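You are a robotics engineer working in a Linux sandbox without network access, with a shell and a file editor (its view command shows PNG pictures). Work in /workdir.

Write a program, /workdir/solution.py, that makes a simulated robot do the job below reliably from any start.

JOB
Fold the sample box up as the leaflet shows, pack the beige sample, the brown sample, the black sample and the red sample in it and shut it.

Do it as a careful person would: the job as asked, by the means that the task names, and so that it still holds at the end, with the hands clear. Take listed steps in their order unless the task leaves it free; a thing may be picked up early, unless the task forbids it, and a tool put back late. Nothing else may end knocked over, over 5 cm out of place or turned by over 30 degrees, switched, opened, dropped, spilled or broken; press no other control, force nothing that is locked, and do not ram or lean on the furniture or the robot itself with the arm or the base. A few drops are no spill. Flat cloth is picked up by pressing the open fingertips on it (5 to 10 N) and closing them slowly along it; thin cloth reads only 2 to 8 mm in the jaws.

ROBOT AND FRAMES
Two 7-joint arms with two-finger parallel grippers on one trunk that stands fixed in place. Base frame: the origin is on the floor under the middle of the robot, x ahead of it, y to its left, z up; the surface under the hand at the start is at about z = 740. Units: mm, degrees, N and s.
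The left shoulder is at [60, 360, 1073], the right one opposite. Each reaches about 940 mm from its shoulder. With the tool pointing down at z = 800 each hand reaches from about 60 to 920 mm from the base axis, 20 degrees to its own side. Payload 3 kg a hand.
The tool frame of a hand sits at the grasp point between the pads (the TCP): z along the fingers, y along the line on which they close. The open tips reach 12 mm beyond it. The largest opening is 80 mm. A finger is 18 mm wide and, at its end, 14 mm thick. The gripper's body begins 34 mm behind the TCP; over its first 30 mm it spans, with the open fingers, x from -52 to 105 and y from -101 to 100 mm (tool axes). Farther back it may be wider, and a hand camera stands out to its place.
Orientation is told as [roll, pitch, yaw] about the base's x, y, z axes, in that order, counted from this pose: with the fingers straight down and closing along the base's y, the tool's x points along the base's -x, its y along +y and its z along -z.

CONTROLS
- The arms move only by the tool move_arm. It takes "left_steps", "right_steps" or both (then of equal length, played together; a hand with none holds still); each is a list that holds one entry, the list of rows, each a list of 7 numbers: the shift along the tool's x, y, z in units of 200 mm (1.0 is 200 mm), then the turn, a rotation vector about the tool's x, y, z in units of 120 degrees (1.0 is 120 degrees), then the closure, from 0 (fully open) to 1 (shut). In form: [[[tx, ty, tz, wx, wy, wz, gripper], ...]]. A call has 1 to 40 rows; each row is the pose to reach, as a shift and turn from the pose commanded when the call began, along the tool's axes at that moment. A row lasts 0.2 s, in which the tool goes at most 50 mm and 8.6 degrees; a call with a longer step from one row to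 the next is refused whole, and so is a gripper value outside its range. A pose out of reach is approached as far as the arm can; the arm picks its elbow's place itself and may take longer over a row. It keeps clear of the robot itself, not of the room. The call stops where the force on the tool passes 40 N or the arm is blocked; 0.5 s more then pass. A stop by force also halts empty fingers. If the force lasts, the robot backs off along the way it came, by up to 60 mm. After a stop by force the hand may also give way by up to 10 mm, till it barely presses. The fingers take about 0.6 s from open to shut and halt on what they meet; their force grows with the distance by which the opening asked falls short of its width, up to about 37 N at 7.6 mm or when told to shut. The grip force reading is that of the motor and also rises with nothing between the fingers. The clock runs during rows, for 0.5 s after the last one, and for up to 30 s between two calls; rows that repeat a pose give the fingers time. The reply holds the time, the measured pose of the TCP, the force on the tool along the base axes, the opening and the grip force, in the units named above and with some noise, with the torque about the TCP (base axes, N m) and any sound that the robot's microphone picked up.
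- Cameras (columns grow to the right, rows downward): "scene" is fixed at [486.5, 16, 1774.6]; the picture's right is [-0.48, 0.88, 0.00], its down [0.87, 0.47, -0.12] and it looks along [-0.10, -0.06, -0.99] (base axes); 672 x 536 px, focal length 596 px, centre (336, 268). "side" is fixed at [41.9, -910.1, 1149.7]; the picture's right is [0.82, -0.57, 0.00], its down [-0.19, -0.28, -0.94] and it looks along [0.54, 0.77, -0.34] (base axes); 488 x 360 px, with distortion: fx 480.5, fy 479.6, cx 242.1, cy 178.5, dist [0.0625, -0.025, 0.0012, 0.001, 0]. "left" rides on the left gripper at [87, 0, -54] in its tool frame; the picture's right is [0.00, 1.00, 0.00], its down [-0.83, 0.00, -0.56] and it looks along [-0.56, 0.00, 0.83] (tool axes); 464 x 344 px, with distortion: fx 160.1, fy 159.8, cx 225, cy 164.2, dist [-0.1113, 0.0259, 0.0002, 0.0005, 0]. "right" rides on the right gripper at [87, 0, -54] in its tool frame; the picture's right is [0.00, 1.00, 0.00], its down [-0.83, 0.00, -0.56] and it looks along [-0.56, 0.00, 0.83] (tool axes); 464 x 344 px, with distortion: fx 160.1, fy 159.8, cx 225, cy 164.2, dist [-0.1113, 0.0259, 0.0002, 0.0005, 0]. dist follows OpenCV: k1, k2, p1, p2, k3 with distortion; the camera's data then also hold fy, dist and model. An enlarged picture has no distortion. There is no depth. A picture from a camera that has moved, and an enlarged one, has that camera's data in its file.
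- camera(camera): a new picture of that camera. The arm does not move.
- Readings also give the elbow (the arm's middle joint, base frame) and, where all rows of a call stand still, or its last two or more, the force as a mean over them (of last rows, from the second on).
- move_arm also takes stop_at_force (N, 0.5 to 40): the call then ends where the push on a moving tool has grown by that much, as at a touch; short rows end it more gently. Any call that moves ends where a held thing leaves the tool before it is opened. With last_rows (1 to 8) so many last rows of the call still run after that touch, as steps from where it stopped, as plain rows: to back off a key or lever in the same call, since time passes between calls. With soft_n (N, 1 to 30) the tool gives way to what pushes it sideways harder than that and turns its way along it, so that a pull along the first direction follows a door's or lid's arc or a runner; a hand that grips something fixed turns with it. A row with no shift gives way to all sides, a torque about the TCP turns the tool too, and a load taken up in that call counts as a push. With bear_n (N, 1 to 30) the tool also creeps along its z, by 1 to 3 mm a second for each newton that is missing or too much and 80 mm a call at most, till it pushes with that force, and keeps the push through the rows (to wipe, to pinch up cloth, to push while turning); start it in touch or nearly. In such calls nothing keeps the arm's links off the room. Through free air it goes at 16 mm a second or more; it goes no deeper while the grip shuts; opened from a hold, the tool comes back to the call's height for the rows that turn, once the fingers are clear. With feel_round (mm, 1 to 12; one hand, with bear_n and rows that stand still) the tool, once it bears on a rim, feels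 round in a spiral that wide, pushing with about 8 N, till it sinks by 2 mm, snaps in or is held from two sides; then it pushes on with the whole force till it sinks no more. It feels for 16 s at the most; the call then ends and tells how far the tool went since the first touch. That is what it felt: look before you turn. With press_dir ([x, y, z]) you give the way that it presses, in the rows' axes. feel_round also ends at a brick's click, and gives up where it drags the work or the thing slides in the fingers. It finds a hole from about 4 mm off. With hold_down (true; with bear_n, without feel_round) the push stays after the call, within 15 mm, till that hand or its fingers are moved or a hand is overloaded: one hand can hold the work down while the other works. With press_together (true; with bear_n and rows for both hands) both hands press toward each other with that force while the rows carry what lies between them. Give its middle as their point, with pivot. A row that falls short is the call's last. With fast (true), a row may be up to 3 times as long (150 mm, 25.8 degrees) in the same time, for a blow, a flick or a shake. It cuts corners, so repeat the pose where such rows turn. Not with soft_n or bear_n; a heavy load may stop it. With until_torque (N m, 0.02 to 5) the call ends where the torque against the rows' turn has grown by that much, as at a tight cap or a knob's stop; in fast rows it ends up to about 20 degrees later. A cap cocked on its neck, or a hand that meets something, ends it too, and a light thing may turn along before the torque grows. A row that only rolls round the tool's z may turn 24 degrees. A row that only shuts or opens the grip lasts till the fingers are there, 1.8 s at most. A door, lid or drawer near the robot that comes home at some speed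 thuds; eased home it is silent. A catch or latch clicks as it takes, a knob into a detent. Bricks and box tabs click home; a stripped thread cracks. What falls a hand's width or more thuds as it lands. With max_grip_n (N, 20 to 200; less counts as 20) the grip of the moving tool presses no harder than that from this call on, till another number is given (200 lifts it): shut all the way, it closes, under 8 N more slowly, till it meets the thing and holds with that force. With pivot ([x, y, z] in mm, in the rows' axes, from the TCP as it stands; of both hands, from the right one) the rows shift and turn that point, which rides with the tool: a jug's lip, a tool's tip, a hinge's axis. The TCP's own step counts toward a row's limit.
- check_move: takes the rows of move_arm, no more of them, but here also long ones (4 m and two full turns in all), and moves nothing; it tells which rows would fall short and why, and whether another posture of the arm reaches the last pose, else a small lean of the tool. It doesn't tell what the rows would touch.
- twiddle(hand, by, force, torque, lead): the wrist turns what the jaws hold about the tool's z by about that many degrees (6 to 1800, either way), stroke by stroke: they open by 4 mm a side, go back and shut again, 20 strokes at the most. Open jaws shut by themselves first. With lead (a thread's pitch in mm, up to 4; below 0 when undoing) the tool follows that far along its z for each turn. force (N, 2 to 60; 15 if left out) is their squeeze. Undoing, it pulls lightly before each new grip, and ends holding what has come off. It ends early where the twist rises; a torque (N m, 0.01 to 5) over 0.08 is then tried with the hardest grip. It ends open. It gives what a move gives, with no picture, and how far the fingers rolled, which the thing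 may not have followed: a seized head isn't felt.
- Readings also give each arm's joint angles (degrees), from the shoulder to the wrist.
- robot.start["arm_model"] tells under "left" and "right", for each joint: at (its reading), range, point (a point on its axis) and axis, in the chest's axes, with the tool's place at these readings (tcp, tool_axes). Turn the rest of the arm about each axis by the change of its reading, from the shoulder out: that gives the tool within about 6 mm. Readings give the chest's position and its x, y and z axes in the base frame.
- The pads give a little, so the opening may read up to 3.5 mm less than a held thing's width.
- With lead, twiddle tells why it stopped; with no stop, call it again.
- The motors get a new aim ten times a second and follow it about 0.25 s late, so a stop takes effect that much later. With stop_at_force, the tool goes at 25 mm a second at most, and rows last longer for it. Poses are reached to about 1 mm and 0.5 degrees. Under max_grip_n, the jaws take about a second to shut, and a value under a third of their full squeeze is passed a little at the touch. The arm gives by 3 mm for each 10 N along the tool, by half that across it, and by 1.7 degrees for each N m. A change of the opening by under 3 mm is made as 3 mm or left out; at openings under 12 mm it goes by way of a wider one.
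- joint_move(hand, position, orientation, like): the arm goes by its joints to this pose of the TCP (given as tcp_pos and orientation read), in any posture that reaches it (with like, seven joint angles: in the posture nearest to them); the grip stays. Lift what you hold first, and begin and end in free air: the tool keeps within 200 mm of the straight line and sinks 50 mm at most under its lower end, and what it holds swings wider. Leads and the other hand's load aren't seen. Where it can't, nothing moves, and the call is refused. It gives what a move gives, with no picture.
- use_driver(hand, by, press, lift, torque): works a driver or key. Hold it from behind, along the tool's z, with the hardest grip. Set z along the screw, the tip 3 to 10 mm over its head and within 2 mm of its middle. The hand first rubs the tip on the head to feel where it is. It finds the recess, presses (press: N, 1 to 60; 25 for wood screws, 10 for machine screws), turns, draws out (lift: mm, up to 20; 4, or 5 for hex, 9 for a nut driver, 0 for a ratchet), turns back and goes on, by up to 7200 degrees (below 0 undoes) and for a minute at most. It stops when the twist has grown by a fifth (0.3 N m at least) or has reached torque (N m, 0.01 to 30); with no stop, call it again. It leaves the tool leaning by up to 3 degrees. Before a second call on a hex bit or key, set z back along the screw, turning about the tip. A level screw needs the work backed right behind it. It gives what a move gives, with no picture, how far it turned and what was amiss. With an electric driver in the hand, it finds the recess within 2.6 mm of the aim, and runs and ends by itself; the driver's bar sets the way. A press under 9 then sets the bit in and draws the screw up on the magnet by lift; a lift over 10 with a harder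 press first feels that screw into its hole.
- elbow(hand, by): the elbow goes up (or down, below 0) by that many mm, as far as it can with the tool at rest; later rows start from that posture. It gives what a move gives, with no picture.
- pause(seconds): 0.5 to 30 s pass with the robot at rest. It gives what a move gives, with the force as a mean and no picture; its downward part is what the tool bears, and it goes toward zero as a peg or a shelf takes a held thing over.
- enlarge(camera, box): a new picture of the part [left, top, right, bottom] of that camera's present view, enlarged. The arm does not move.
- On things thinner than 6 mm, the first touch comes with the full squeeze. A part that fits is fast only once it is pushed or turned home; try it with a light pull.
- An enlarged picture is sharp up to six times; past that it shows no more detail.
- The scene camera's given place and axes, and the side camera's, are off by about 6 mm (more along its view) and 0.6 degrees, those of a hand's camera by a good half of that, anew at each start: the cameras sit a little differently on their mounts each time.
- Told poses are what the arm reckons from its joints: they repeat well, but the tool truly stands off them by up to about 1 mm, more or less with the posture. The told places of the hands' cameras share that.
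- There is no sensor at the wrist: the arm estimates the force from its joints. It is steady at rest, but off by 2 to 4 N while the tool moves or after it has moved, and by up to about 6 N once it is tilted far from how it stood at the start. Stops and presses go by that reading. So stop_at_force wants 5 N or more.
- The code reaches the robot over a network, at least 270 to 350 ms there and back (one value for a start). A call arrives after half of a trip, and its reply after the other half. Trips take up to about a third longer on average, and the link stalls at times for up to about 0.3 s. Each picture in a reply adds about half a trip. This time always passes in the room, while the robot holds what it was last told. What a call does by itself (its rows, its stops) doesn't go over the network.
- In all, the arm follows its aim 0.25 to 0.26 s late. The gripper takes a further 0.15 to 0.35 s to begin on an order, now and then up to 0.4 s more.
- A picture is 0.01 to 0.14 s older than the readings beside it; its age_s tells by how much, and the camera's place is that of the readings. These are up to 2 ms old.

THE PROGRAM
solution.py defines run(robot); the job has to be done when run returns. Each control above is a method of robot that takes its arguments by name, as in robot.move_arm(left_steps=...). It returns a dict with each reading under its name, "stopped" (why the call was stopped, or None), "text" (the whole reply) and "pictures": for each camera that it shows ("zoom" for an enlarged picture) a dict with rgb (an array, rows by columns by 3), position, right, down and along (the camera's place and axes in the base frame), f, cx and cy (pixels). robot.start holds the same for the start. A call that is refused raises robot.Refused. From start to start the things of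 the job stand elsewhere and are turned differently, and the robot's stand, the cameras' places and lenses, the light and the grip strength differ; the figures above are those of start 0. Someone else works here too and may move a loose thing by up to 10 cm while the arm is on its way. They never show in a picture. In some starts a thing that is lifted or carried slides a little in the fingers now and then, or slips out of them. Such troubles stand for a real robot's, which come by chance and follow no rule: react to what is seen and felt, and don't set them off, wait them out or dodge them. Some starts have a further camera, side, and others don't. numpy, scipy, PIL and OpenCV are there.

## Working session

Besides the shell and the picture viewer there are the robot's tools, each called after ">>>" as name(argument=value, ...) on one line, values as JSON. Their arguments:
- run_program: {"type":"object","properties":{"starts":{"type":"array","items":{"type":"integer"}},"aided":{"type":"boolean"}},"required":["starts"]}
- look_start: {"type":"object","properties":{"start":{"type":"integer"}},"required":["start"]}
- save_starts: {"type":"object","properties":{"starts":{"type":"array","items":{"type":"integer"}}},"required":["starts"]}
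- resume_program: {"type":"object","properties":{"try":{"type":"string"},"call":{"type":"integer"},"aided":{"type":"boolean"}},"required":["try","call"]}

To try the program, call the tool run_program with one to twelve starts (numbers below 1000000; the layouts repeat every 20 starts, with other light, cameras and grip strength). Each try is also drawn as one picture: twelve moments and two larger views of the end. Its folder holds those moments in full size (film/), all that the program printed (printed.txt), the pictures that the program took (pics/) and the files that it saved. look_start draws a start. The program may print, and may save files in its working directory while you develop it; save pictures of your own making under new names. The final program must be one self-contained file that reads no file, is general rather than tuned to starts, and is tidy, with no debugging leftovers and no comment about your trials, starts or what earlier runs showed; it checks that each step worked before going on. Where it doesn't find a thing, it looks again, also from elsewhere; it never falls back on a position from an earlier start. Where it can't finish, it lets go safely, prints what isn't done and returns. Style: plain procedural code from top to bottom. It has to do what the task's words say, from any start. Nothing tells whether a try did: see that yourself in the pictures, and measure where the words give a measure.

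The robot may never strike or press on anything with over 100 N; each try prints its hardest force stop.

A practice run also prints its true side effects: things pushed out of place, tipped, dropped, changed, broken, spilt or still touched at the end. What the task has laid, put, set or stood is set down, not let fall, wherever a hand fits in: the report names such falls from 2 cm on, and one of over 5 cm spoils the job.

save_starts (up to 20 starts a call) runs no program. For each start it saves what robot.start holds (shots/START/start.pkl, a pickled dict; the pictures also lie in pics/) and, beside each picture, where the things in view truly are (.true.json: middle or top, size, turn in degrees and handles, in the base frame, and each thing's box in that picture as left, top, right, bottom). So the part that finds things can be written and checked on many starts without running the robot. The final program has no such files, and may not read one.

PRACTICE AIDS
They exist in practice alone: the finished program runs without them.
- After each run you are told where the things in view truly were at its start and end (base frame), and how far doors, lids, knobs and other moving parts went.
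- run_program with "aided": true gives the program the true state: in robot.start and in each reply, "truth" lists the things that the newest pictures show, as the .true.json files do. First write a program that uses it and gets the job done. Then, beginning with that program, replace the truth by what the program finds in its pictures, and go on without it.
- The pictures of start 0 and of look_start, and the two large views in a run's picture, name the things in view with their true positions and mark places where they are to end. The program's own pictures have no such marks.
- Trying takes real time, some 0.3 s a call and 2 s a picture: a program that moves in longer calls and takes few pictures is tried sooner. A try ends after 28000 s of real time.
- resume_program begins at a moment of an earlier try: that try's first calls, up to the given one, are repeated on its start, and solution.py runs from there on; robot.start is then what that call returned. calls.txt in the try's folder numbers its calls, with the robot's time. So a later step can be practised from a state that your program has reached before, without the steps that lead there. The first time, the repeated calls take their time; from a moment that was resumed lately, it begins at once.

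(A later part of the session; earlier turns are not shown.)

```bash
cd /workdir
awk '/==== stage 4/,0' runs/053_start5/log.txt | cut -c1-230 | sed -n '6,24p'; echo; awk '/==== stage 6/,/==== stage 7/' runs/053_start4/log.txt | grep -vE "withdraw|take:" | cut -c1-150 | sed -n '1,75p'
```

```text
REFUSED joint_move hold_down it found no way there; nothing moved
REFUSED joint_move hold_down it found no way there; nothing moved
[219] hold_down:927 joint 466.7 R[19.8 -267.4 129.7] F[0 -1 -1] w79.6 q[21 -13 -10 167 34 26 -110] | box[2.7 0.9 -1. ] 
[220] hold_down:927 468.3 R[19.8 -267.4 129.7] F[0 -1 -1] w0.0 | box[2.7 0.9 -1. ] 
[221] LOC r [370.5 -7.8 -1.1] err [0.6 -1.2 -0.4] hits 160 0.99
[222] hold_down:929 470.9 R[19.8 -268.2 9.4] F[-1 0 0] w0.0 | 
[223] hold_down:931 472.7 R[20. -268.2 5.2] F[-5 2 31] w0.0 | 
[224] press_down:254 474.3 R[20. -268.2 5.3] F[-4 2 28] w0.0 | 
[225] press_down:254 476.0 R[20. -268.3 5.3] F[-2 0 27] w0.0 | 
[226] inspect:943 joint 478.8 L[-0.6 -110.1 149.8] F[1 1 -2] w34.4 q[-15 48 74 124 -58 49 2] rF[-2 1 28] | 
[227] inspect:943 480.3 L[-0.5 -109.9 150.1] F[2 2 -2] w0.0 rF[-2 0 27] | 
[228] LOC l [369.7 -7.9 -0.8] err [0. -0.9 -0.2] hits 109 0.92
REFUSED joint_move crease it found no way there; nothing moved
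REFUSED joint_move crease it found no way there; nothing moved
REFUSED joint_move crease it found no way there; nothing moved
[229] crease:981 483.4 L[-101.8 -185.7 114.2] F[0 0 -3] w0.0 rF[-1 1 27] | left hand out of reach, approached as far as the arm can: row 4 (row 4: the arm would meet the other arm; short by 15.0 mm and 0.0 degrees)
[230] touch_table:953 484.4 L[-101.6 -185.5 114.3] F[1 0 -2] w0.0 rF[-2 0 27] | left hand out of reach, approached as far as the arm can: row 1 (row 1: the arm would meet the other arm; short by 33.0 mm and 0.0 degrees)
[231] touch_table:955 487.5 L[-102.3 -185.8 112.7] F[-2 0 -2] w0.0 rF[-1 0 27] | left hand out of reach, approached as far as the arm can: row 8 (row 8: the arm would meet the other arm; short by 3.0 mm and 0.0 degrees)
[232] touch_table:955 491.5 L[-104.8 -187.6 105. ] F[0 -1 0] w0.0 rF[-2 0 27] | left hand out of reach, approached as far as the arm can: row 16 (row 16: the arm would meet the other arm; short by 3.0 mm and 0.0 degrees)

==== stage 6 call 311
[315] SEE beige[451 342 118] e[2.1 0.9 0.5] black[527 258 22] e[2. 0.5 0.5]
[317] SEE beige[452 342 118] e[3. 1.4 0.5]
[321] set_in_slot:1186 711.4 L[-50.5 7.2 68.8] F[1 1 0] w65.3 | 
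[322] LOC l [528.6 -18.8 0.7] err [2.2 1.6 -0.3] hits 78 0.93
[323] set_in_slot:1190 713.5 L[-50.1 7.1 64.2] F[2 0 1] w65.3 | box[-2.2 -1.6 0.3] 
[324] set_in_slot:1191 717.0 L[-51.1 6.7 8. ] F[2 0 3] w65.3 | box[-2.2 -1.6 0.3] | 12 (left hand): touch
[325] set_in_slot:1198 719.0 L[-51.1 6.8 8. ] F[2 0 2] w73.4 | box[-2.2 -1.6 0.3] 
[326] set_in_slot:1200 720.5 L[-50.9 7.3 110. ] F[0 0 0] w73.4 | box[-2.2 -1.6 0.3] 
[331] SEE brown[763 166 38] e[1. -1. 1.5]
[333] SEE brown[762 167 38] e[0.4 -0.2 1.5]
[337] set_in_slot:1186 744.2 L[-0.5 6.9 70.4] F[2 0 0] w65.6 | box[-2.2 -1.6 0.3] 
[338] LOC l [526. -18.2 0.9] err [-0.4 2.2 -0.1] hits 69 0.78
[339] set_in_slot:1190 746.3 L[0.1 6.9 66.5] F[2 -1 1] w65.6 | box[0.4 -2.2 0.1] 
[340] set_in_slot:1191 749.8 L[0. 6.3 6.7] F[1 0 4] w65.6 | box[0.4 -2.2 0.1] 
[341] set_in_slot:1198 751.4 L[0.3 6.3 5.9] F[2 0 2] w73.4 | box[0.4 -2.2 0.1] 
[342] set_in_slot:1200 752.8 L[-0.5 6.4 110.4] F[2 0 0] w73.4 | box[0.4 -2.2 0.1] 
[347] SEE black[526 257 22] e[1.1 0.1 0.5] red[642 280 45] e[2.5 -0.8 0. ]
[349] SEE black[525 257 20] e[0.1 -0.2 -2. ]
[353] set_in_slot:1186 774.1 L[50.2 7.4 70.9] F[1 1 0] w65.6 | box[0.4 -2.2 0.1] 
[354] LOC l [513. -18.7 1. ] err [-13.4 1.7 -0. ] hits 52 0.81
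[355] set_in_slot:1190 776.3 L[50.1 7.7 66.6] F[1 -1 -1] w65.6 | box[13.4 -1.7 0. ] 
[356] set_in_slot:1191 779.4 L[51. 7. 24.6] F[0 0 1] w65.6 | box[13.4 -1.7 0. ] | 11 (left hand): touch
[357] set_in_slot:1191 780.7 L[51.4 7. 24.2] F[1 1 1] w65.6 | box[13.4 -1.7 0. ] | 2 (left hand): touch
[358] set_in_slot:1190 782.2 L[49.6 3.9 65.8] F[3 1 0] w65.6 | box[13.4 -1.7 0. ] 
[359] set_in_slot:1191 785.2 L[51.1 3.7 24.1] F[2 -1 2] w65.6 | box[13.4 -1.7 0. ] | 11 (left hand): touch
[360] set_in_slot:1191 786.7 L[51.6 3.5 23.7] F[2 0 2] w65.3 | box[13.4 -1.7 0. ] | 2 (left hand): touch
[361] set_in_slot:1190 788.2 L[51.1 10.7 65.7] F[2 0 0] w65.3 | box[13.4 -1.7 0. ] 
[362] set_in_slot:1191 791.2 L[50.3 9.9 23.5] F[2 -1 2] w65.3 | box[13.4 -1.7 0. ] | 11 (left hand): touch
[363] set_in_slot:1191 792.6 L[50.6 9.5 22.9] F[1 0 1] w65.3 | box[13.4 -1.7 0. ] | 2 (left hand): touch
[364] set_in_slot:1190 794.1 L[53.2 7.4 66.2] F[2 0 1] w65.3 | box[13.4 -1.7 0. ] 
[365] set_in_slot:1191 797.2 L[54.5 7. 22.4] F[2 -1 1] w65.3 | box[13.4 -1.7 0. ] | 11 (left hand): touch
[366] set_in_slot:1191 798.6 L[54.9 7. 21.7] F[1 0 0] w65.3 | box[13.4 -1.7 0. ] | 3 (left hand): touch
[367] set_in_slot:1190 800.1 L[47.5 6.6 65.5] F[1 0 1] w65.3 | box[13.4 -1.7 0. ] 
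[368] set_in_slot:1191 803.1 L[48.1 8. 22.7] F[2 0 2] w65.3 | box[13.4 -1.7 0. ] | 11 (left hand): touch
[369] set_in_slot:1191 804.4 L[48.1 7.1 22.6] F[2 0 2] w65.3 | box[13.4 -1.7 0. ] | 2 (left hand): touch
[370] pack:1211 805.8 L[48.2 7.1 74.3] F[2 1 -1] w65.3 | box[13.4 -1.7 0. ] 
[371] put_aside:851 809.5 L[21.6 298.5 74.4] F[2 -1 0] w65.3 | box[13. -1.3 -0. ] 
[372] put_aside:852 813.7 L[21.3 298. 6.3] F[2 -1 4] w65.3 | box[13. -1.3 -0. ] | 15 (left hand): touch
[373] put_aside:852 815.2 L[21.9 298. 6. ] F[1 0 2] w65.3 | box[13. -1.3 -0. ] | 1 (left hand): touch
[374] put_aside:853 816.5 L[21.1 298.8 6. ] F[1 -1 1] w79.9 | box[13. -1.3 -0. ] 
[375] put_aside:855 817.7 L[20.9 298.4 60.3] F[2 0 1] w79.9 | box[13. -1.3 -0. ] 
PRINT pack the black sample: the sample finds no room in the box
[381] SEE black[530 280 20] e[1. 0. -1.] red[641 281 45] e[2. -0.3 0. ]
[383] SEE black[529 279 20] e[0.4 -1.3 -1. ]
[387] set_in_slot:1186 840.3 L[52.6 6.9 70.5] F[1 0 0] w65.3 | box[13.4 -1.7 0. ] 
[388] LOC l [513. -18.3 1. ] err [-13.4 2.1 -0. ] hits 50 0.77
[389] set_in_slot:1190 842.3 L[52.5 6.6 66.4] F[3 -1 1] w65.3 | box[13.4 -2.1 0. ] 
[390] set_in_slot:1191 845.3 L[51.7 7.5 25.3] F[2 1 2] w65.3 | box[13.4 -2.1 0. ] | 11 (left hand): touch
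[391] set_in_slot:1191 846.6 L[51.7 7.4 25.1] F[3 -1 2] w65.3 | box[13.4 -2.1 0. ] | 2 (left hand): touch
[392] set_in_slot:1190 848.1 L[50.9 3.6 66. ] F[1 0 0] w65.3 | box[13.4 -2.1 0. ] 
[393] set_in_slot:1191 851.2 L[50.8 3.7 25. ] F[3 1 1] w65.3 | box[13.4 -2.1 0. ] | 11 (left hand): touch
[394] set_in_slot:1191 852.5 L[51.4 3.8 24.3] F[2 0 0] w65.3 | box[13.4 -2.1 0. ] | 2 (left hand): touch
[395] set_in_slot:1190 854.0 L[50. 10.1 66.1] F[2 -1 0] w65.3 | box[13.4 -2.1 0. ] 
[396] set_in_slot:1191 857.1 L[51.3 10.2 24.3] F[1 1 1] w65.3 | box[13.4 -2.3 0. ] | 11 (left hand): touch
[397] set_in_slot:1191 858.4 L[51.8 10.1 24.1] F[2 2 1] w65.3 | box[13.4 -2.3 0. ] | 2 (left hand): touch
[398] set_in_slot:1190 859.9 L[52.7 7. 65.9] F[1 0 0] w65.3 | box[13.4 -2.3 0. ] 
[399] set_in_slot:1191 863.0 L[54.7 7.3 24.2] F[1 1 1] w65.3 | box[13.4 -2.3 0. ] | 11 (left hand): touch
[400] set_in_slot:1191 864.4 L[54.3 7. 23.4] F[2 0 0] w65.3 | box[13.4 -2.3 0. ] | 2 (left hand): touch
[401] set_in_slot:1190 866.0 L[47.4 7.1 66.2] F[2 0 1] w65.3 | box[13.4 -2.3 0. ] 
[402] set_in_slot:1191 869.1 L[48.2 7.3 23.5] F[4 0 2] w65.3 | box[13.4 -2.3 0. ] | 11 (left hand): touch
[403] set_in_slot:1191 870.4 L[48.5 7.2 23.3] F[2 -1 1] w65.3 | box[13.4 -2.3 0. ] | 2 (left hand): touch
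[404] pack:1211 871.9 L[47.5 6.9 74.6] F[2 -1 0] w65.3 | box[13.4 -2.3 0. ] 
[405] put_aside:851 875.6 L[20.1 297.4 75.3] F[2 -1 0] w65.3 | box[13. -2.7 -0. ] 
[406] put_aside:852 879.8 L[20.5 297.2 5.7] F[2 -1 2] w65.3 | box[13. -2.7 -0. ] | 15 (left hand): touch
[407] put_aside:853 881.3 L[20.5 297.2 5.7] F[2 -1 1] w79.9 | box[13. -2.7 -0. ] 
[408] put_aside:855 882.6 L[20.3 297.7 59.5] F[2 0 0] w79.9 | box[13. -2.7 -0. ] 
PRINT pack the black sample: the sample finds no room in the box
[414] SEE black[529 280 20] e[1.1 0.7 0. ] red[641 281 45] e[2. -0.3 0. ]
[416] SEE black[528 278 18] e[0.4 -0.6 -2.5]
[420] set_in_slot:1186 905.3 L[50.8 6.9 70.8] F[1 1 1] w66.0 | box[13.4 -2.3 0. ] 
[421] LOC l [513. -18.5 1. ] err [-13.4 2.1 0. ] hits 48 0.76
[422] set_in_slot:1190 907.5 L[50.8 7.3 66.6] F[2 0 2] w66.0 | box[13.4 -2.1 -0. ] 
[423] set_in_slot:1191 910.8 L[51.2 6.8 23.4] F[2 0 0] w65.6 | box[13.4 -2.1 -0. ] | 12 (left hand): touch
[424] set_in_slot:1191 912.2 L[52.1 6.4 22.8] F[2 0 1] w65.6 | box[13.4 -2.1 -0. ] | 2 (left hand): touch
```

```bash
cd /workdir && ls && ls dev && wc -l dev/p*.py && cat dev/build.sh && cat dev/p0_head.py
```

```text
__pycache__
dev
pics
runs
shots
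solution.py
start0
build.sh
chk.py
dry.py
e1.py
e2.py
e3.py
e4_shut.py
e5.py
e6.py
hook.py
kin.py
lib.py
mk.sh
model.py
off.py
ov.py
p0_head.py
p1_motion.py
p2_vision.py
p2b_things.py
p3_job.py
pol.py
res.sh
st1.py
sum.sh
tops.py
view.py
   97 dev/p0_head.py
  193 dev/p1_motion.py
  252 dev/p2_vision.py
  135 dev/p2b_things.py
  668 dev/p3_job.py
   24 dev/pol.py
 1369 total
#!/bin/bash
# build.sh            -> final solution.py
# build.sh dev [first last [state.pkl]] -> with the logging hook
cd /workdir; cat dev/p0_head.py dev/p1_motion.py dev/p2_vision.py dev/p2b_things.py dev/p3_job.py > /tmp/main.py
if [ "$1" = dev ]; then
  (cat /tmp/main.py; echo "FIRST,LAST=${2:-0},${3:-99}"; if [ -n "$4" ]; then echo "STATE='$(gzip -c $4 | base64 -w0)'"; else echo "STATE=None"; fi; cat dev/hook.py $5) > solution.py
else cp /tmp/main.py solution.py; fi
python3 -m py_compile solution.py && wc -l solution.py
"""Fold the sample box, pack the four samples in it and shut it.

Places on the box are given in its own frame: the origin lies on the table under the middle of its
floor, Y points to the front wall (the robot's left) and X away from the robot.  Lengths are in mm,
angles in degrees.  A hand's pose is (TCP position, tool axes, opening) in the base frame.
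"""
from types import SimpleNamespace

import cv2
import numpy as np
from scipy.optimize import least_squares, linear_sum_assignment
from scipy.spatial.transform import Rotation

HANDS = ("left", "right")
COLOURS = ("beige", "brown", "black", "red")
TABLE = 740.0
UP = np.array([0.0, 0.0, 1.0])
FINGERS_DOWN = np.diag([-1.0, 1.0, -1.0])
SHOULDER = {"left": np.array([60.0, 360.0]), "right": np.array([60.0, -360.0])}
SAMPLE = (66.0, 45.0, 18.0)
CARD = 2.6
HOLD_FORCE = 28.0
GRIP_HEIGHT = 4.0
WORK_X, WORK_Y = 520.0, -20.0
BASE = (0.0, 0.0, 0.0)

# The panels of the blank, parents first: parent, a point on the hinge, the way the panel points
# from its hinge, and its outline.  A name ending in + or - is the far or the near one of a pair.
PANELS = {}
for name, parent, hinge, way, half in (
        ("floor", None, (0, 0), (0, 1), [(86.6, -81.6), (86.6, 81.6)]),
        ("front wall", "floor", (0, 81.6), (0, 1), [(88.2, 81.6), (88.2, 128.5)]),
        ("wall top", "front wall", (0, 128.5), (0, 1), [(84, 128.5), (84, 135.3)]),
        ("inner wall", "wall top", (0, 135.3), (0, 1), [(83.5, 135.3), (80.3, 180.4)]),
        ("back wall", "floor", (0, -81.6), (0, -1), [(86.2, -128.6), (86.2, -81.6)]),
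        ("lid", "back wall", (0, -128.6), (0, -1), [(81.8, -281.7), (81.8, -128.6)]),
        ("flap", "lid", (0, -281.7), (0, -1), [(65.3, -319.8), (77, -281.7)])):
    PANELS[name] = (parent, hinge, way, half + [(-x, y) for x, y in half[::-1]])
for sign, end in ((1, "+"), (-1, "-")):
    for name, parent, hinge, way, outline in (
            ("side", "floor", (86.6, 0), (1, 0), [(86.6, -78.2), (133.4, -78.2), (133.4, 78.2), (86.6, 78.2)]),
            ("back ear", "side" + end, (0, -78.2), (0, -1),
             [(89.7, -132), (121, -132), (131.3, -112.5), (131.3, -78.2), (89.7, -78.2)]),
            ("front ear", "side" + end, (0, 78.2), (0, 1),
             [(89.7, 78.2), (131.3, 78.2), (131.3, 118), (121, 137.8), (89.7, 137.8)]),
            ("tab", "inner wall", (0, 180.4), (0, 1), [(30, 180.4), (64, 180.4), (62, 183.6), (32, 183.6)]),
            ("wing", "lid", (81.8, 0), (1, 0),
             [(81.8, -275), (120.3, -258.5), (120.3, -176.5), (112.5, -160.5), (103, -146.5), (93, -137.5),
              (81.8, -134)])):
        PANELS[name + end] = (parent, (sign * hinge[0], hinge[1]), (sign * way[0], way[1]),
                              [(sign * x, y) for x, y in outline][::sign])

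# What the program knows at the moment; run() fills it in.
S = SimpleNamespace()


class Hitch(Exception):
    """A step went wrong; it may be tried again."""


class Lost(Hitch):
    """The box is not where it was looked for."""


class GiveUp(Exception):
    """A step failed and could not be put right."""


def sin(degrees):
    return np.sin(np.radians(degrees))


def cos(degrees):
    return np.cos(np.radians(degrees))


def turn(axis, degrees):
    return Rotation.from_rotvec(np.radians(degrees) * np.asarray(axis, float)).as_matrix()


def wrap(degrees, lowest=-180.0, span=360.0):
    return (degrees - lowest) % span + lowest


def place(points, frame):
    """Points of a frame (x, y, yaw) that lies on the table, in the base frame."""
    return np.asarray(points, float) @ turn(UP, frame[2]).T + [frame[0], frame[1], TABLE]


def within(points, frame):
    """Points of the base frame, in a frame (x, y, yaw) that lies on the table."""
    return (np.asarray(points, float) - [frame[0], frame[1], TABLE]) @ turn(UP, frame[2])


def grid(xs, ys, z=0.0):
    x, y = np.meshgrid(xs, ys, indexing="ij")
    return np.stack([x, y, np.full(x.shape, float(z))], -1)
```

```bash
cd /workdir && cat dev/p1_motion.py
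```

```text
# ---------------------------------------------------------------- moving the hands

def lean(yaw, to_front=0.0, to_far=0.0):
    """A hand that points down, turned by yaw (at 0 it closes along Y, its camera toward -X), with its
    wrist leaning toward +Y and toward +X."""
    return turn([1, 0, 0], -to_front) @ turn([0, 1, 0], to_far) @ turn(UP, yaw)


def at(tip, attitude, opening=0.0, frame=None):
    """The pose that has the middle of the fingertips at a point of the box's frame, or of another."""
    frame = S.box if frame is None else frame
    axes = turn(UP, frame[2]) @ attitude @ FINGERS_DOWN
    return place(tip, frame) - 12 * axes[:, 2], axes, opening


def measured(hand, reading=None):
    reading = reading or S.reading
    axes = Rotation.from_euler("xyz", reading[hand + "_orientation"], degrees=True).as_matrix() @ FINGERS_DOWN
    return np.array(reading[hand + "_tcp_pos"], float), axes, reading[hand + "_gripper_width"]


def tip_of(hand):
    position, axes, _ = measured(hand)
    return within(position + 12 * axes[:, 2], S.box)


def width(hand):
    return S.reading[hand + "_gripper_width"]


def force(hand):
    return np.array(S.reading[hand + "_ft_force"], float)


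def aim_where_it_is(hand):
    S.aim[hand] = (*measured(hand)[:2], S.aim[hand][2])


def shifted(hand, by=(0, 0, 0), opening=None):
    position, axes, now = S.aim[hand]
    return position + by, axes, now if opening is None else opening


def raised(hand, height, opening=None):
    """The hand's pose, lifted till its tips are at least that high."""
    return shifted(hand, UP * max(0.0, TABLE + height + 12 - S.aim[hand][0][2]), opening)


def turn_between(a, b):
    return Rotation.from_matrix(a[1].T @ b[1]).as_rotvec(degrees=True)


def play(ways, step=45.0, rest=0, may_stop=False, **options):
    """Takes each named hand through its poses, in rows of at most step mm, and keeps it at the last one
    for rest rows.  Returns why the robot stopped, if it did; a stop that wasn't asked for is a hitch."""
    ways = {hand: [S.aim[hand], *(way if isinstance(way, list) else [way])] for hand, way in ways.items()}
    rows = {hand: [] for hand in ways}
    for leg in range(1, max(map(len, ways.values()))):
        ends = {hand: (way[min(leg, len(way)) - 1], way[min(leg, len(way) - 1)]) for hand, way in ways.items()}
        count = int(np.ceil(max(max(np.linalg.norm(b[0] - a[0]) / step, np.linalg.norm(turn_between(a, b)) / 8, 1)
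                                for a, b in ends.values())))
        for hand, (a, b) in ends.items():
            rows[hand] += [(a[0] + (b[0] - a[0]) * share, a[1] @ turn(turn_between(a, b), share),
                            a[2] + (b[2] - a[2]) * share) for share in np.arange(1, count + 1) / count]
    for hand in ways:
        rows[hand] += rows[hand][-1:] * rest
        S.holds.pop(hand, None)
    for first in range(0, len(rows[hand]), 40):
        steps = {hand + "_steps": [[[*map(float, (row[0] - S.aim[hand][0]) @ S.aim[hand][1] / 200),
                                     *map(float, turn_between(S.aim[hand], row) / 120),
                                     float(np.clip(1 - row[2] / 80, 0, 1))] for row in rows[hand][first:first + 40]]]
                 for hand in ways}
        S.reading = S.robot.move_arm(**steps, **options)
        stopped = S.reading["stopped"]
        S.clicks += S.reading["text"].count("click")
        for hand in ways:
            S.aim[hand] = rows[hand][first:first + 40][-1]
            if stopped or "bear_n" in options:
                aim_where_it_is(hand)
        if stopped:
            break
    if stopped and "passed its limit" in stopped:
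        for hand in HANDS:
            aim_where_it_is(hand)
        for hand, spot in list(S.holds.items()):
            press_down(hand, spot)
    if stopped and not may_stop:
        raise Hitch(stopped)
    return stopped


def move(hand, way, step=45.0, **options):
    return play({hand: way}, step, **options)


def move_both(left, right, step=45.0, **options):
    return play({"left": left, "right": right}, step, **options)


def feel(hand, way, step, newtons):
    """A move that ends at a touch; tells whether it did."""
    return bool(move(hand, way, step, may_stop=True, stop_at_force=newtons))


def push_through(hand, poses, step, rest):
    """Reaches one pose after the other, going on where snapping card has stopped the robot."""
    for pose in poses:
        if all(move(hand, pose, step, rest=rest, may_stop=True) for _ in range(3)):
            raise Hitch("the hand is blocked")


def settle(hand, way, step=45.0):
    """A move that ends at rest in free air, where the reading can correct the aim."""
    move(hand, way, step, rest=2)
    aim_where_it_is(hand)


def wait(seconds):
    S.reading = S.robot.pause(seconds=seconds)


def set_opening(hand, opening):
    move(hand, shifted(hand, opening=opening))


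def swing(hand, pose, flare=100, droop=35):
    """Goes to a pose in free air by the joints, into a posture with the upper arm flared outward and
    drooping by about these angles, or straight there if the robot finds no such way."""
    position, axes, opening = pose
    mirror = -1 if hand == "left" else 1
    out = position[:2] - SHOULDER[hand]
    bearing = mirror * np.degrees(np.arctan2(out[1], out[0]))
    yaw = wrap(mirror * np.degrees(np.arctan2(-axes[1, 0], -axes[0, 0])), -110)
    for flare in (flare, flare - 40, flare - 80):
        posture = [bearing - 0.7 * flare, droop, flare, 120, -0.7 * flare, droop, bearing - yaw + 0.6 * flare]
        try:
            S.reading = S.robot.joint_move(
                hand=hand, position=[float(v) for v in position], like=[float(v) for v in posture],
                orientation=Rotation.from_matrix(axes @ FINGERS_DOWN).as_euler("xyz", degrees=True).tolist())
            break
        except S.robot.Refused:
            continue
    else:
        move(hand, pose, rest=2)
    aim_where_it_is(hand)
    if S.reading["stopped"]:
        raise Hitch(S.reading["stopped"])
    if abs(opening - S.aim[hand][2]) > 1:
        set_opening(hand, opening)


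def press_down(hand, spot, ease=(0, 0, 0)):
    """Bears on the card and keeps that push while the other hand works."""
    down = (-UP @ S.aim[hand][1]).tolist()
    move(hand, shifted(hand, ease), rest=3, bear_n=HOLD_FORCE, hold_down=True, press_dir=down)
    S.holds[hand] = spot


def withdraw(hand):
    """Takes a hand off the work and to its waiting place on its own side."""
    if 2 < width(hand) < 25 and S.aim[hand][2] < 1:
        set_opening(hand, 34)
    height = 230 if "lid" in S.springy else 130
    if tip_of(hand)[2] < height - 30:
        move(hand, shifted(hand, -40 * S.aim[hand][1][:, 2]), rest=1, may_stop=True)
        aim_where_it_is(hand)
    position, axes, opening = raised(hand, height)
    waiting = np.array([np.clip(S.box[0], 470, 560), 270 if hand == "left" else -420, position[2]])
    if np.linalg.norm(waiting - S.aim[hand][0]) > 15:
        move(hand, [(position, axes, opening), (waiting, axes, opening)], may_stop=True)
        aim_where_it_is(hand)


def withdraw_both():
    """The hand that holds the card goes last; that is the left one, unless the right one presses on it."""
    for hand in HANDS if "right" in S.holds else HANDS[::-1]:
        withdraw(hand)


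def attempt(what, step, *arguments, tries=3):
    """Runs a step till it works, clearing the hands after each hitch."""
    for _ in range(tries):
        try:
            return step(*arguments)
        except Hitch as hitch:
            print(f"{what}: {hitch}")
            withdraw_both()
            if isinstance(hitch, Lost):
                locate_from_above()
                withdraw("left")
    raise GiveUp(f"could not {what}")
```

```bash
cd /workdir && cat dev/p2_vision.py dev/p2b_things.py
```

```text
# ---------------------------------------------------------------- pictures

FOCAL, CENTRE, VIEW_SIZE = 160.0, np.array([250.0, 180.0]), (500, 290)
CARD_WARMTH = 0.36      # log(red / blue) of the card, over that of the table
CARD_BLOOM = 0.45       # pixels by which the bright card looks larger than it is


def project(view, points, error=None):
    """Pixels of base-frame points; error is the camera's shift and turn off its told place."""
    error = S.camera_error[view.hand] if error is None else error
    seen = ((points - view.position) @ view.axes.T - error[:3]) @ turn(error[3:], 1.0)
    return CENTRE + FOCAL * seen[..., :2] / np.maximum(seen[..., 2:], 5.0)


def on_table(eye, points):
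    """Where the lines of sight through these points meet the plane of the table."""
    return eye + (points - eye) * (eye[2] - TABLE) / np.maximum(eye[2] - points[..., 2:], 20)


def pick(image, pixels):
    pixels = pixels.astype(np.float32)
    return cv2.remap(image, pixels[..., 0], pixels[..., 1], cv2.INTER_LINEAR)


def paint(mask, pixels, value=1):
    cv2.fillConvexPoly(mask, cv2.convexHull(np.round(pixels * 8).astype(np.int32)), value, shift=3)


def hand_parts(pose):
    """The corners of boxes that enclose a hand: both fingers first, then the body, camera and wrist."""
    position, axes, opening = pose
    inner = opening / 2 - 3
    boxes = [((-13, 13), (s * inner, s * (inner + 26)), (-34, 15)) for s in (1, -1)]
    boxes += [((-35, 35), (-105, 105), (-160, -32)), ((-55, 108), (-20, 20), (-115, -32)),
              ((-70, 70), (-70, 70), (-330, -160))]
    return [np.array(np.meshgrid(*box)).reshape(3, -1).T @ axes.T + position for box in boxes]


def make_view(hand, picture, reading):
    """A hand's picture without distortion, as log colours, with the hands masked out."""
    lens = np.array([[picture["f"], 0, picture["cx"]], [0, picture.get("fy", picture["f"]), picture["cy"]], [0, 0, 1]])
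    ideal = np.array([[FOCAL, 0, CENTRE[0]], [0, FOCAL, CENTRE[1]], [0, 0, 1]])
    pixels = cv2.initUndistortRectifyMap(lens, np.array(picture.get("dist", [0.0] * 5), float), None, ideal,
                                         VIEW_SIZE, cv2.CV_32FC2)[0]
    rgb = np.asarray(picture["rgb"], np.float32)
    view = SimpleNamespace(hand=hand, position=np.array(picture["position"], float),
                           axes=np.array([picture[k] for k in ("right", "down", "along")], float),
                           colour=np.log(pick(rgb, pixels) + 8))
    view.warmth = view.colour[..., 0] - view.colour[..., 2]
    valid = (pick(np.ones(rgb.shape[:2], np.float32), pixels) > 0.99).astype(np.uint8)
    for other in HANDS:
        for part in hand_parts(measured(other, reading))[:2 if other == hand else None]:
            paint(valid, project(view, part), 0)
    view.valid = cv2.erode(valid, np.ones((5, 5), np.uint8), borderValue=0).astype(np.float32)
    return view


def look(hand):
    reply = S.robot.camera(camera=hand)
    return make_view(hand, reply["pictures"][hand], S.reading)


def chroma(colour):
    return colour[..., :1] - colour[..., 1:]


def table_tint(views):
    """The commonest chroma in the middle of the table, as one camera shows it."""
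    patch = grid(np.arange(540, 700, 4), np.arange(-480, 400, 4), TABLE)
    found = []
    for view in views:
        pixels = project(view, patch)
        found.append(chroma(pick(view.colour, pixels))[pick(view.valid, pixels) > 0.99])
    found = np.vstack(found)
    found = found[found[:, 1] < np.percentile(found[:, 1], 20) + CARD_WARMTH / 3]
    return np.median(found, 0)


def cardness(view):
    """+1 where the picture shows card, -1 where it shows something cooler, 0 where it shows nothing."""
    return np.clip((view.warmth - S.tint[view.hand][1]) / CARD_WARMTH * 4 - 1.8, -1, 1) * view.valid


# ---------------------------------------------------------------- finding the box

def rim_points(outline):
    """Points along an outline and their outward normals."""
    points, normals = [], []
    for a, b in zip(outline, outline[1:] + outline[:1]):
        a, b = np.array([*a, 0.0]), np.array([*b, 0.0])
        length = np.linalg.norm(b - a)
        for share in np.linspace(0, 1, int(length / 5) + 3)[1:-1]:
            points.append(a + share * (b - a))
            normals.append(np.cross(b - a, UP) / length)
    return np.array(points), np.array(normals)


RIMS = {name: rim_points(panel[3]) for name, panel in PANELS.items()}
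CORNERS = {name: np.array([(x, y, z) for x, y in panel[3] for z in (-CARD / 2, CARD / 2)])
           for name, panel in PANELS.items()}


def panel_frames(frame, bends):
    """For each panel, the turn and shift that take it from the flat blank to its place."""
    frames = {None: (turn(UP, frame[2]), np.array([frame[0], frame[1], TABLE + CARD / 2]))}
    for name, (parent, hinge, way, _) in PANELS.items():
        axes, origin = frames[parent]
        if bends.get(name):
            bent = turn([way[1], -way[0], 0], bends[name])
            hinge = np.array([*hinge, 0.0])
            axes, origin = axes @ bent, origin + axes @ (hinge - bent @ hinge)
        frames[name] = axes, origin
    return frames


def silhouette(view, frame, bends, names=PANELS):
    mask = np.zeros(VIEW_SIZE[::-1], np.uint8)
    frames = panel_frames(frame, bends)
    for name in names:
        paint(mask, project(view, CORNERS[name] @ frames[name][0].T + frames[name][1]))
    return mask.astype(np.float32)


def match_outline(view, frame, bends, reach, springy=()):
    """Pairs points on the box's expected outline with the edges of card seen within reach of them.
    The springy panels, whose angles are only roughly known, take no part, and beyond the table's edge
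    the outline need not show."""
    frames = panel_frames(frame, bends)
    mask = silhouette(view, frame, bends)
    valid = view.valid * (1 - cv2.dilate(silhouette(view, frame, bends, springy), np.ones((7, 7))))
    steps = np.arange(-reach - 1.5, reach + 1.6, 0.25)
    matches, expected = [], 0
    for name, (points, normals) in RIMS.items():
        axes, origin = frames[name]
        sight = (view.position - origin) @ axes - points
        points = points - np.outer(np.sign(sight[:, 2]) * np.sign((sight * normals).sum(1)), UP) * CARD / 2
        pixels = project(view, points @ axes.T + origin)
        along = project(view, (points + np.cross(UP, normals)) @ axes.T + origin) - pixels
        out = along[:, ::-1] * [1, -1] / (np.linalg.norm(along, axis=1, keepdims=True) + 1e-9)
        ends = pixels[:, None] + out[:, None] * np.array([[-3], [3]])
        sides = pick(mask, ends)
        out *= np.sign(sides[:, :1] - sides[:, 1:])
        usable = (np.abs(sides[:, 0] - sides[:, 1]) > 0.9) & (pick(valid, ends).min(1) > 0.99)
        usable &= pick(mask, pixels[:, None] + 1.5 * out[:, None])[:, 0] < 0.7
        if not usable.any():
            continue
        points, pixels, out = points[usable], pixels[usable], out[usable]
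        line = pixels[:, None] + out[:, None] * steps[:, None]
        profile = cv2.blur(pick(view.warmth, line), (5, 1))
        drop = (profile[:, :-8] - profile[:, 8:]) * (pick(view.valid, line)[:, 4:-4] > 0.99)
        drop *= drop == cv2.dilate(drop, np.ones((1, 7)))
        offsets = steps[4:-4][(drop * (1 - 0.3 * np.abs(steps[4:-4]) / reach)).argmax(1)]
        found = (drop.max(1) > CARD_WARMTH / 5) & (np.abs(offsets) <= reach)
        backdrop = on_table(view.position, points @ axes.T + origin)
        expected += (found | (room(S.to_edge, backdrop) > 0)).sum()
        matches.append((name, points[found], (pixels + out * (offsets[:, None] - CARD_BLOOM))[found], out[found]))
    return matches, expected


def fit_box(views, frame, cameras=(), reaches=(9, 5, 3, 2)):
    """Fits the box's place, and the errors of the named cameras, to the outlines in the views."""
    start = np.r_[frame, np.zeros(6 * len(cameras))]
    doubt = np.r_[5, 5, 1.5, [2, 2, 4, 0.2, 0.2, 0.2] * len(cameras)]

    def misses(values):
        frames, errors = panel_frames(values[:3], S.bends), dict(zip(cameras, values[3:].reshape(-1, 6)))
        result = [(values - start) / doubt * 0.6]
        for view, (matches, _) in zip(views, matched):
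            if matches:
                points = np.vstack([p @ frames[name][0].T + frames[name][1] for name, p, _, _ in matches])
                seen, out = (np.vstack([match[k] for match in matches]) for k in (2, 3))
                result.append(((project(view, points, errors.get(view.hand)) - seen) * out).sum(1))
        return np.concatenate(result)

    values = start
    for reach in reaches:
        matched = [match_outline(view, values[:3], S.bends, reach, S.springy) for view in views]
        values = least_squares(misses, values, loss="cauchy", f_scale=reach / 4, x_scale=doubt, max_nfev=12).x
        S.camera_error.update(zip(cameras, values[3:].reshape(-1, 6)))
    hits = int((np.abs(misses(values)[len(values):]) < 1.2).sum())
    expected = sum(count for _, count in matched)
    return SimpleNamespace(frame=values[:3], hits=hits, expected=expected, share=hits / max(1, expected))


def search_box(view, frame, span, yaws):
    """The place within span of the given one where the box's outline fits the card in the view best."""
    step, shifts = 4.0, int(span / 4)
    near = grid(*[np.arange(-110, 111) * step] * 2) + [frame[0], frame[1], TABLE]
    wide = grid(*[np.arange(-110 - shifts, 111 + shifts) * step] * 2) + [frame[0], frame[1], TABLE]
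    seen = pick(cardness(view), project(view, wide))
    best = -np.inf, frame
    for yaw in yaws:
        frames = panel_frames((frame[0], frame[1], yaw), S.bends)
        shape = np.zeros(near.shape[:2], np.uint8)
        for name in PANELS:
            cast = on_table(view.position, CORNERS[name] @ frames[name][0].T + frames[name][1])
            paint(shape, (cast - near[0, 0])[:, 1::-1] / step)
        shape = shape.astype(np.float32)
        score = cv2.matchTemplate(seen, shape - cv2.GaussianBlur(shape, (0, 0), 4), cv2.TM_CCORR)
        i, j = np.unravel_index(score.argmax(), score.shape)
        if score[i, j] > best[0]:
            best = score[i, j], np.array([frame[0] + (i - shifts) * step, frame[1] + (j - shifts) * step, yaw])
    return best[1]


def locate(hand):
    """Looks where the box is now, and returns the view.  While it is held down, its steady panels may be
    out of sight."""
    view = look(hand)
    fit = fit_box([view], S.box)
    if S.holds and fit.expected < 30:
        return view
    if fit.share < 0.7:
        other = fit_box([view], search_box(view, S.box, 130, S.box[2] + np.arange(-39, 40, 3)))
        if other.hits > 1.2 * fit.hits and other.share > fit.share:
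            fit = other
    if fit.hits < 20 or fit.share < 0.45:
        raise Lost("the box was not seen clearly")
    S.box = fit.frame
    return view


def locate_from_above():
    """Searches a wider stretch of the table for the box, from high up."""
    move("left", raised("left", 300))
    swing("left", at([np.clip(S.box[0], 450, 600), S.box[1] + 60, 300], lean(-90), S.aim["left"][2], BASE))
    view = look("left")
    fit = fit_box([view], search_box(view, S.box, 200, S.box[2] + np.arange(-45, 46, 3)))
    if fit.hits > 30 and fit.share > 0.5:
        S.box = fit.frame


def still_out(view, name, *parents):
    """Whether card is seen over the table where a panel would be if it and these parents were not folded."""
    axes, origin = panel_frames(S.box, {**S.bends, **dict.fromkeys((name, *parents), 0)})[name]
    low, high = CORNERS[name].min(0), CORNERS[name].max(0)
    shares = np.linspace(0.15, 0.85, 12)
    points = (low + grid(shares, shares, 0.5) * (high - low)) @ axes.T + origin
    pixels = project(view, points)
    telling = (pick(view.valid - cv2.dilate(silhouette(view, S.box, S.bends), np.ones((7, 7))), pixels) > 0.99)
    telling &= room(S.to_edge, on_table(view.position, points)) > 0
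    return telling.sum() > 10 and pick(cardness(view), pixels)[telling].mean() > -0.2


def likeliest_bend(view, name, angles):
    """The angle of one panel at which most of the expected outline is really seen."""
    def support(angle):
        matches, expected = match_outline(view, S.box, {**S.bends, name: angle}, 2)
        return 2 * sum(len(match[1]) for match in matches) - expected
    return max(angles, key=support)


# ---------------------------------------------------------------- finding the samples and the free table

# Each sample's top against the table: its log brightness, the root of its redness, and the spread of that.
LOOKS = {"beige": (0.2, 0.33, 0.07), "brown": (-0.45, 0.44, 0.08), "black": (-0.5, 0.11, 0.1), "red": (-0.45, 0.85, 0.17)}
WAYS = [(axis, way) for axis in (0, 1) for way in (1, -1)]


def band(image, axis, first, last):
    """Each pixel's mean over the pixels from first to last steps further along an axis."""
    steps = np.arange(-np.ceil(max(abs(first), abs(last))), np.ceil(max(abs(first), abs(last))) + 1)
    kernel = np.clip(np.minimum(steps - min(first, last), max(first, last) - steps) + 1, 0, 1)
    kernel = (kernel / kernel.sum()).astype(np.float32)
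    return cv2.filter2D(image, -1, kernel[:, None] if axis == 0 else kernel[None], borderType=cv2.BORDER_CONSTANT)


def outer_edges(view, ticks, frame):
    """For each way out of a block that stands square to the frame: where its outline may run, and where
    the view can tell.  A side that faces the camera ends at its foot, any other at its top."""
    eye, slopes, valid = within(view.position, frame), [], []
    for height in (0.5, SAMPLE[2] - 0.5):
        pixels = project(view, place(grid(ticks, ticks, height), frame))
        colour = pick(view.colour, pixels)
        slopes.append([np.sqrt(cv2.Sobel(colour, -1, axis, 1 - axis) ** 2 @ np.ones(3, np.float32)) / 8
                       for axis in (0, 1)])
        valid.append(pick(view.valid, pixels))
    edges = {}
    for axis, way in WAYS:
        facing = np.expand_dims(way * (eye[axis] - ticks) > 0, 1 - axis)
        slope, seen = np.where(facing, slopes[0][axis], slopes[1][axis]), np.where(facing, *valid)
        beyond = band(slope, axis, 3 * way, 6 * way)
        crest = slope / (cv2.dilate(slope, np.ones((5, 1) if axis == 0 else (1, 5))) + 1e-4)
        sharp = np.clip((slope - beyond - 0.01) / (beyond + 0.025), 0, 1) * crest ** 2 * seen
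        edges[axis, way] = 1.5 * band(sharp, axis, -0.8, 0.8), seen
    return edges


def find_samples(views, middle, span, step):
    """Blocks of a sample's size within span of middle, the most likely first."""
    ticks = np.arange(-int(span / step), int(span / step) + 1) * step
    found = []
    for yaw in np.arange(0, 90, 2.5 * step):
        frame = (*middle, yaw)
        edges = [outer_edges(view, ticks, frame) for view in views]
        edges = {key: sum(e[key][0] for e in edges) / np.maximum(sum(e[key][1] for e in edges), 1) for key in WAYS}
        for size, quarter in ((SAMPLE[:2], 0), (SAMPLE[1::-1], 90)):
            score = 1
            for axis, way in WAYS:
                run, out = 0.42 * size[1 - axis] / step, way * (size[axis] / 2 - 0.7) / step
                score = score * band(band(edges[axis, way], 1 - axis, -run, run), axis, out, out)
            for i, j in np.argwhere((score == cv2.dilate(score, np.ones((15, 15)))) & (score > 0.02)):
                found.append((score[i, j], np.array([*place([ticks[i], ticks[j], 0], frame)[:2], yaw + quarter])))
    samples = []
    for score, frame in sorted(found, key=lambda item: -item[0]):
        if all(np.linalg.norm(frame[:2] - other.frame[:2]) > 40 for other in samples):
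            samples.append(SimpleNamespace(frame=frame, score=score, colour=top_colour(views, frame)))
    return samples


def top_colour(views, frame):
    """Brightness, redness and warmth of a sample's top, against the table's."""
    top = place(grid(np.linspace(-27, 27, 10), np.linspace(-17, 17, 7), SAMPLE[2]), frame)
    around = place(grid(np.linspace(-80, 80, 12), np.linspace(-70, 70, 12)), frame)
    found = []
    for view in views:
        colours = [pick(view.colour, project(view, points))[pick(view.valid, project(view, points)) > 0.99]
                   for points in (top, around)]
        if len(colours[0]) > top[..., 0].size / 2:
            found.append([np.percentile(colours[0][:, 1], 30) - np.median(colours[1][:, 1]),
                          *(np.median(chroma(colours[0]), 0) - S.tint[view.hand])])
    return np.mean(found, 0) if found else np.zeros(3)


CELL = 4.0
MAP = grid(np.arange(150, 1050, CELL), np.arange(-750, 600, CELL), TABLE)


def disc(radius):
    return cv2.getStructuringElement(cv2.MORPH_ELLIPSE, (2 * int(radius / CELL) + 1,) * 2)


def map_table(views):
    """Finds the table top as the smooth stretch of its tint round the blank, and the leaflet as the
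    large gap in that stretch."""
    blank = np.zeros(MAP.shape[:2], np.uint8)
    for name, (axes, origin) in list(panel_frames(S.box, {}).items())[1:]:
        paint(blank, (CORNERS[name] @ axes.T + origin - MAP[0, 0])[:, 1::-1] / CELL)
    blank, bare = cv2.dilate(blank, disc(24)), np.zeros_like(blank)
    for view in views:
        colour = cv2.GaussianBlur(view.colour, (0, 0), 1)
        slope = np.hypot(cv2.Sobel(colour, -1, 1, 0), cv2.Sobel(colour, -1, 0, 1)).max(2) / 8
        plain = (slope < 0.04) & (np.abs(cv2.blur(chroma(colour), (3, 3)) - S.tint[view.hand]) < [0.055, 0.08]).all(2)
        plain = (pick(plain * view.valid, project(view, MAP)) > 0.5).astype(np.uint8)
        count, labels, stats, _ = cv2.connectedComponentsWithStats(cv2.morphologyEx(plain, cv2.MORPH_OPEN, disc(8)))
        for label in range(1, count):
            if stats[label, cv2.CC_STAT_AREA] * CELL ** 2 > 150 ** 2 and blank[labels == label].any():
                bare[labels == label] = 1
    if not bare.any():
        raise GiveUp("the table top was not found")
    top = np.zeros_like(bare)
    paint(top, np.argwhere(cv2.morphologyEx(bare, cv2.MORPH_OPEN, disc(24)))[:, ::-1])
    hidden = cv2.morphologyEx(top & ~(bare | blank) & 1, cv2.MORPH_OPEN, disc(16))
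    _, labels, stats, _ = cv2.connectedComponentsWithStats(hidden)
    behind = MAP[..., 0] > S.box[0] + 100
    sizes = np.bincount(labels[behind & (labels > 0)], minlength=1)
    leaflet = (labels == sizes.argmax()) & (labels > 0)
    S.to_edge = cv2.distanceTransform(top, cv2.DIST_L2, 5) * CELL
    S.to_leaflet = cv2.distanceTransform((~leaflet).astype(np.uint8), cv2.DIST_L2, 5) * CELL


def room(distances, points):
    """Looks points of the base frame up in one of the table's distance maps."""
    cells = np.round((np.asarray(points)[..., :2] - MAP[0, 0, :2]) / CELL).astype(int)
    cells = np.clip(cells, 0, np.array(distances.shape) - 1)
    return distances[cells[..., 0], cells[..., 1]]


def see_samples(views, middle, span, step):
    """Notes where the samples that aren't packed yet lie, as far as the views show; returns their colours."""
    found = [sample for sample in find_samples(views, middle, span, step)
             if sample.score > 0.15 and room(S.to_edge, sample.frame) > 0 and room(S.to_leaflet, sample.frame) > 0]
    wanted = [colour for colour in COLOURS if colour not in S.packed]
    costs = np.full((len(wanted), len(found) + len(wanted)), 12.0)
    for i, colour in enumerate(wanted):
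        brightness, redness, spread = LOOKS[colour]
        for j, sample in enumerate(found):
            moved = np.linalg.norm(sample.frame[:2] - S.samples[colour][:2]) if colour in S.samples else 0
            costs[i, j] = (((sample.colour[0] - brightness) / 0.35) ** 2 + min(moved / 30, 2) + 0.8 / sample.score
                           + ((np.sqrt(max(sample.colour[1], 0)) - redness) / spread) ** 2 - 2)
            if any(np.linalg.norm(sample.frame[:2] - S.samples[other][:2]) < 20 for other in S.packed):
                costs[i, j] = 99
    seen = {wanted[i]: found[j].frame for i, j in zip(*linear_sum_assignment(costs)) if j < len(found)}
    S.samples.update(seen)
    return set(seen)
```

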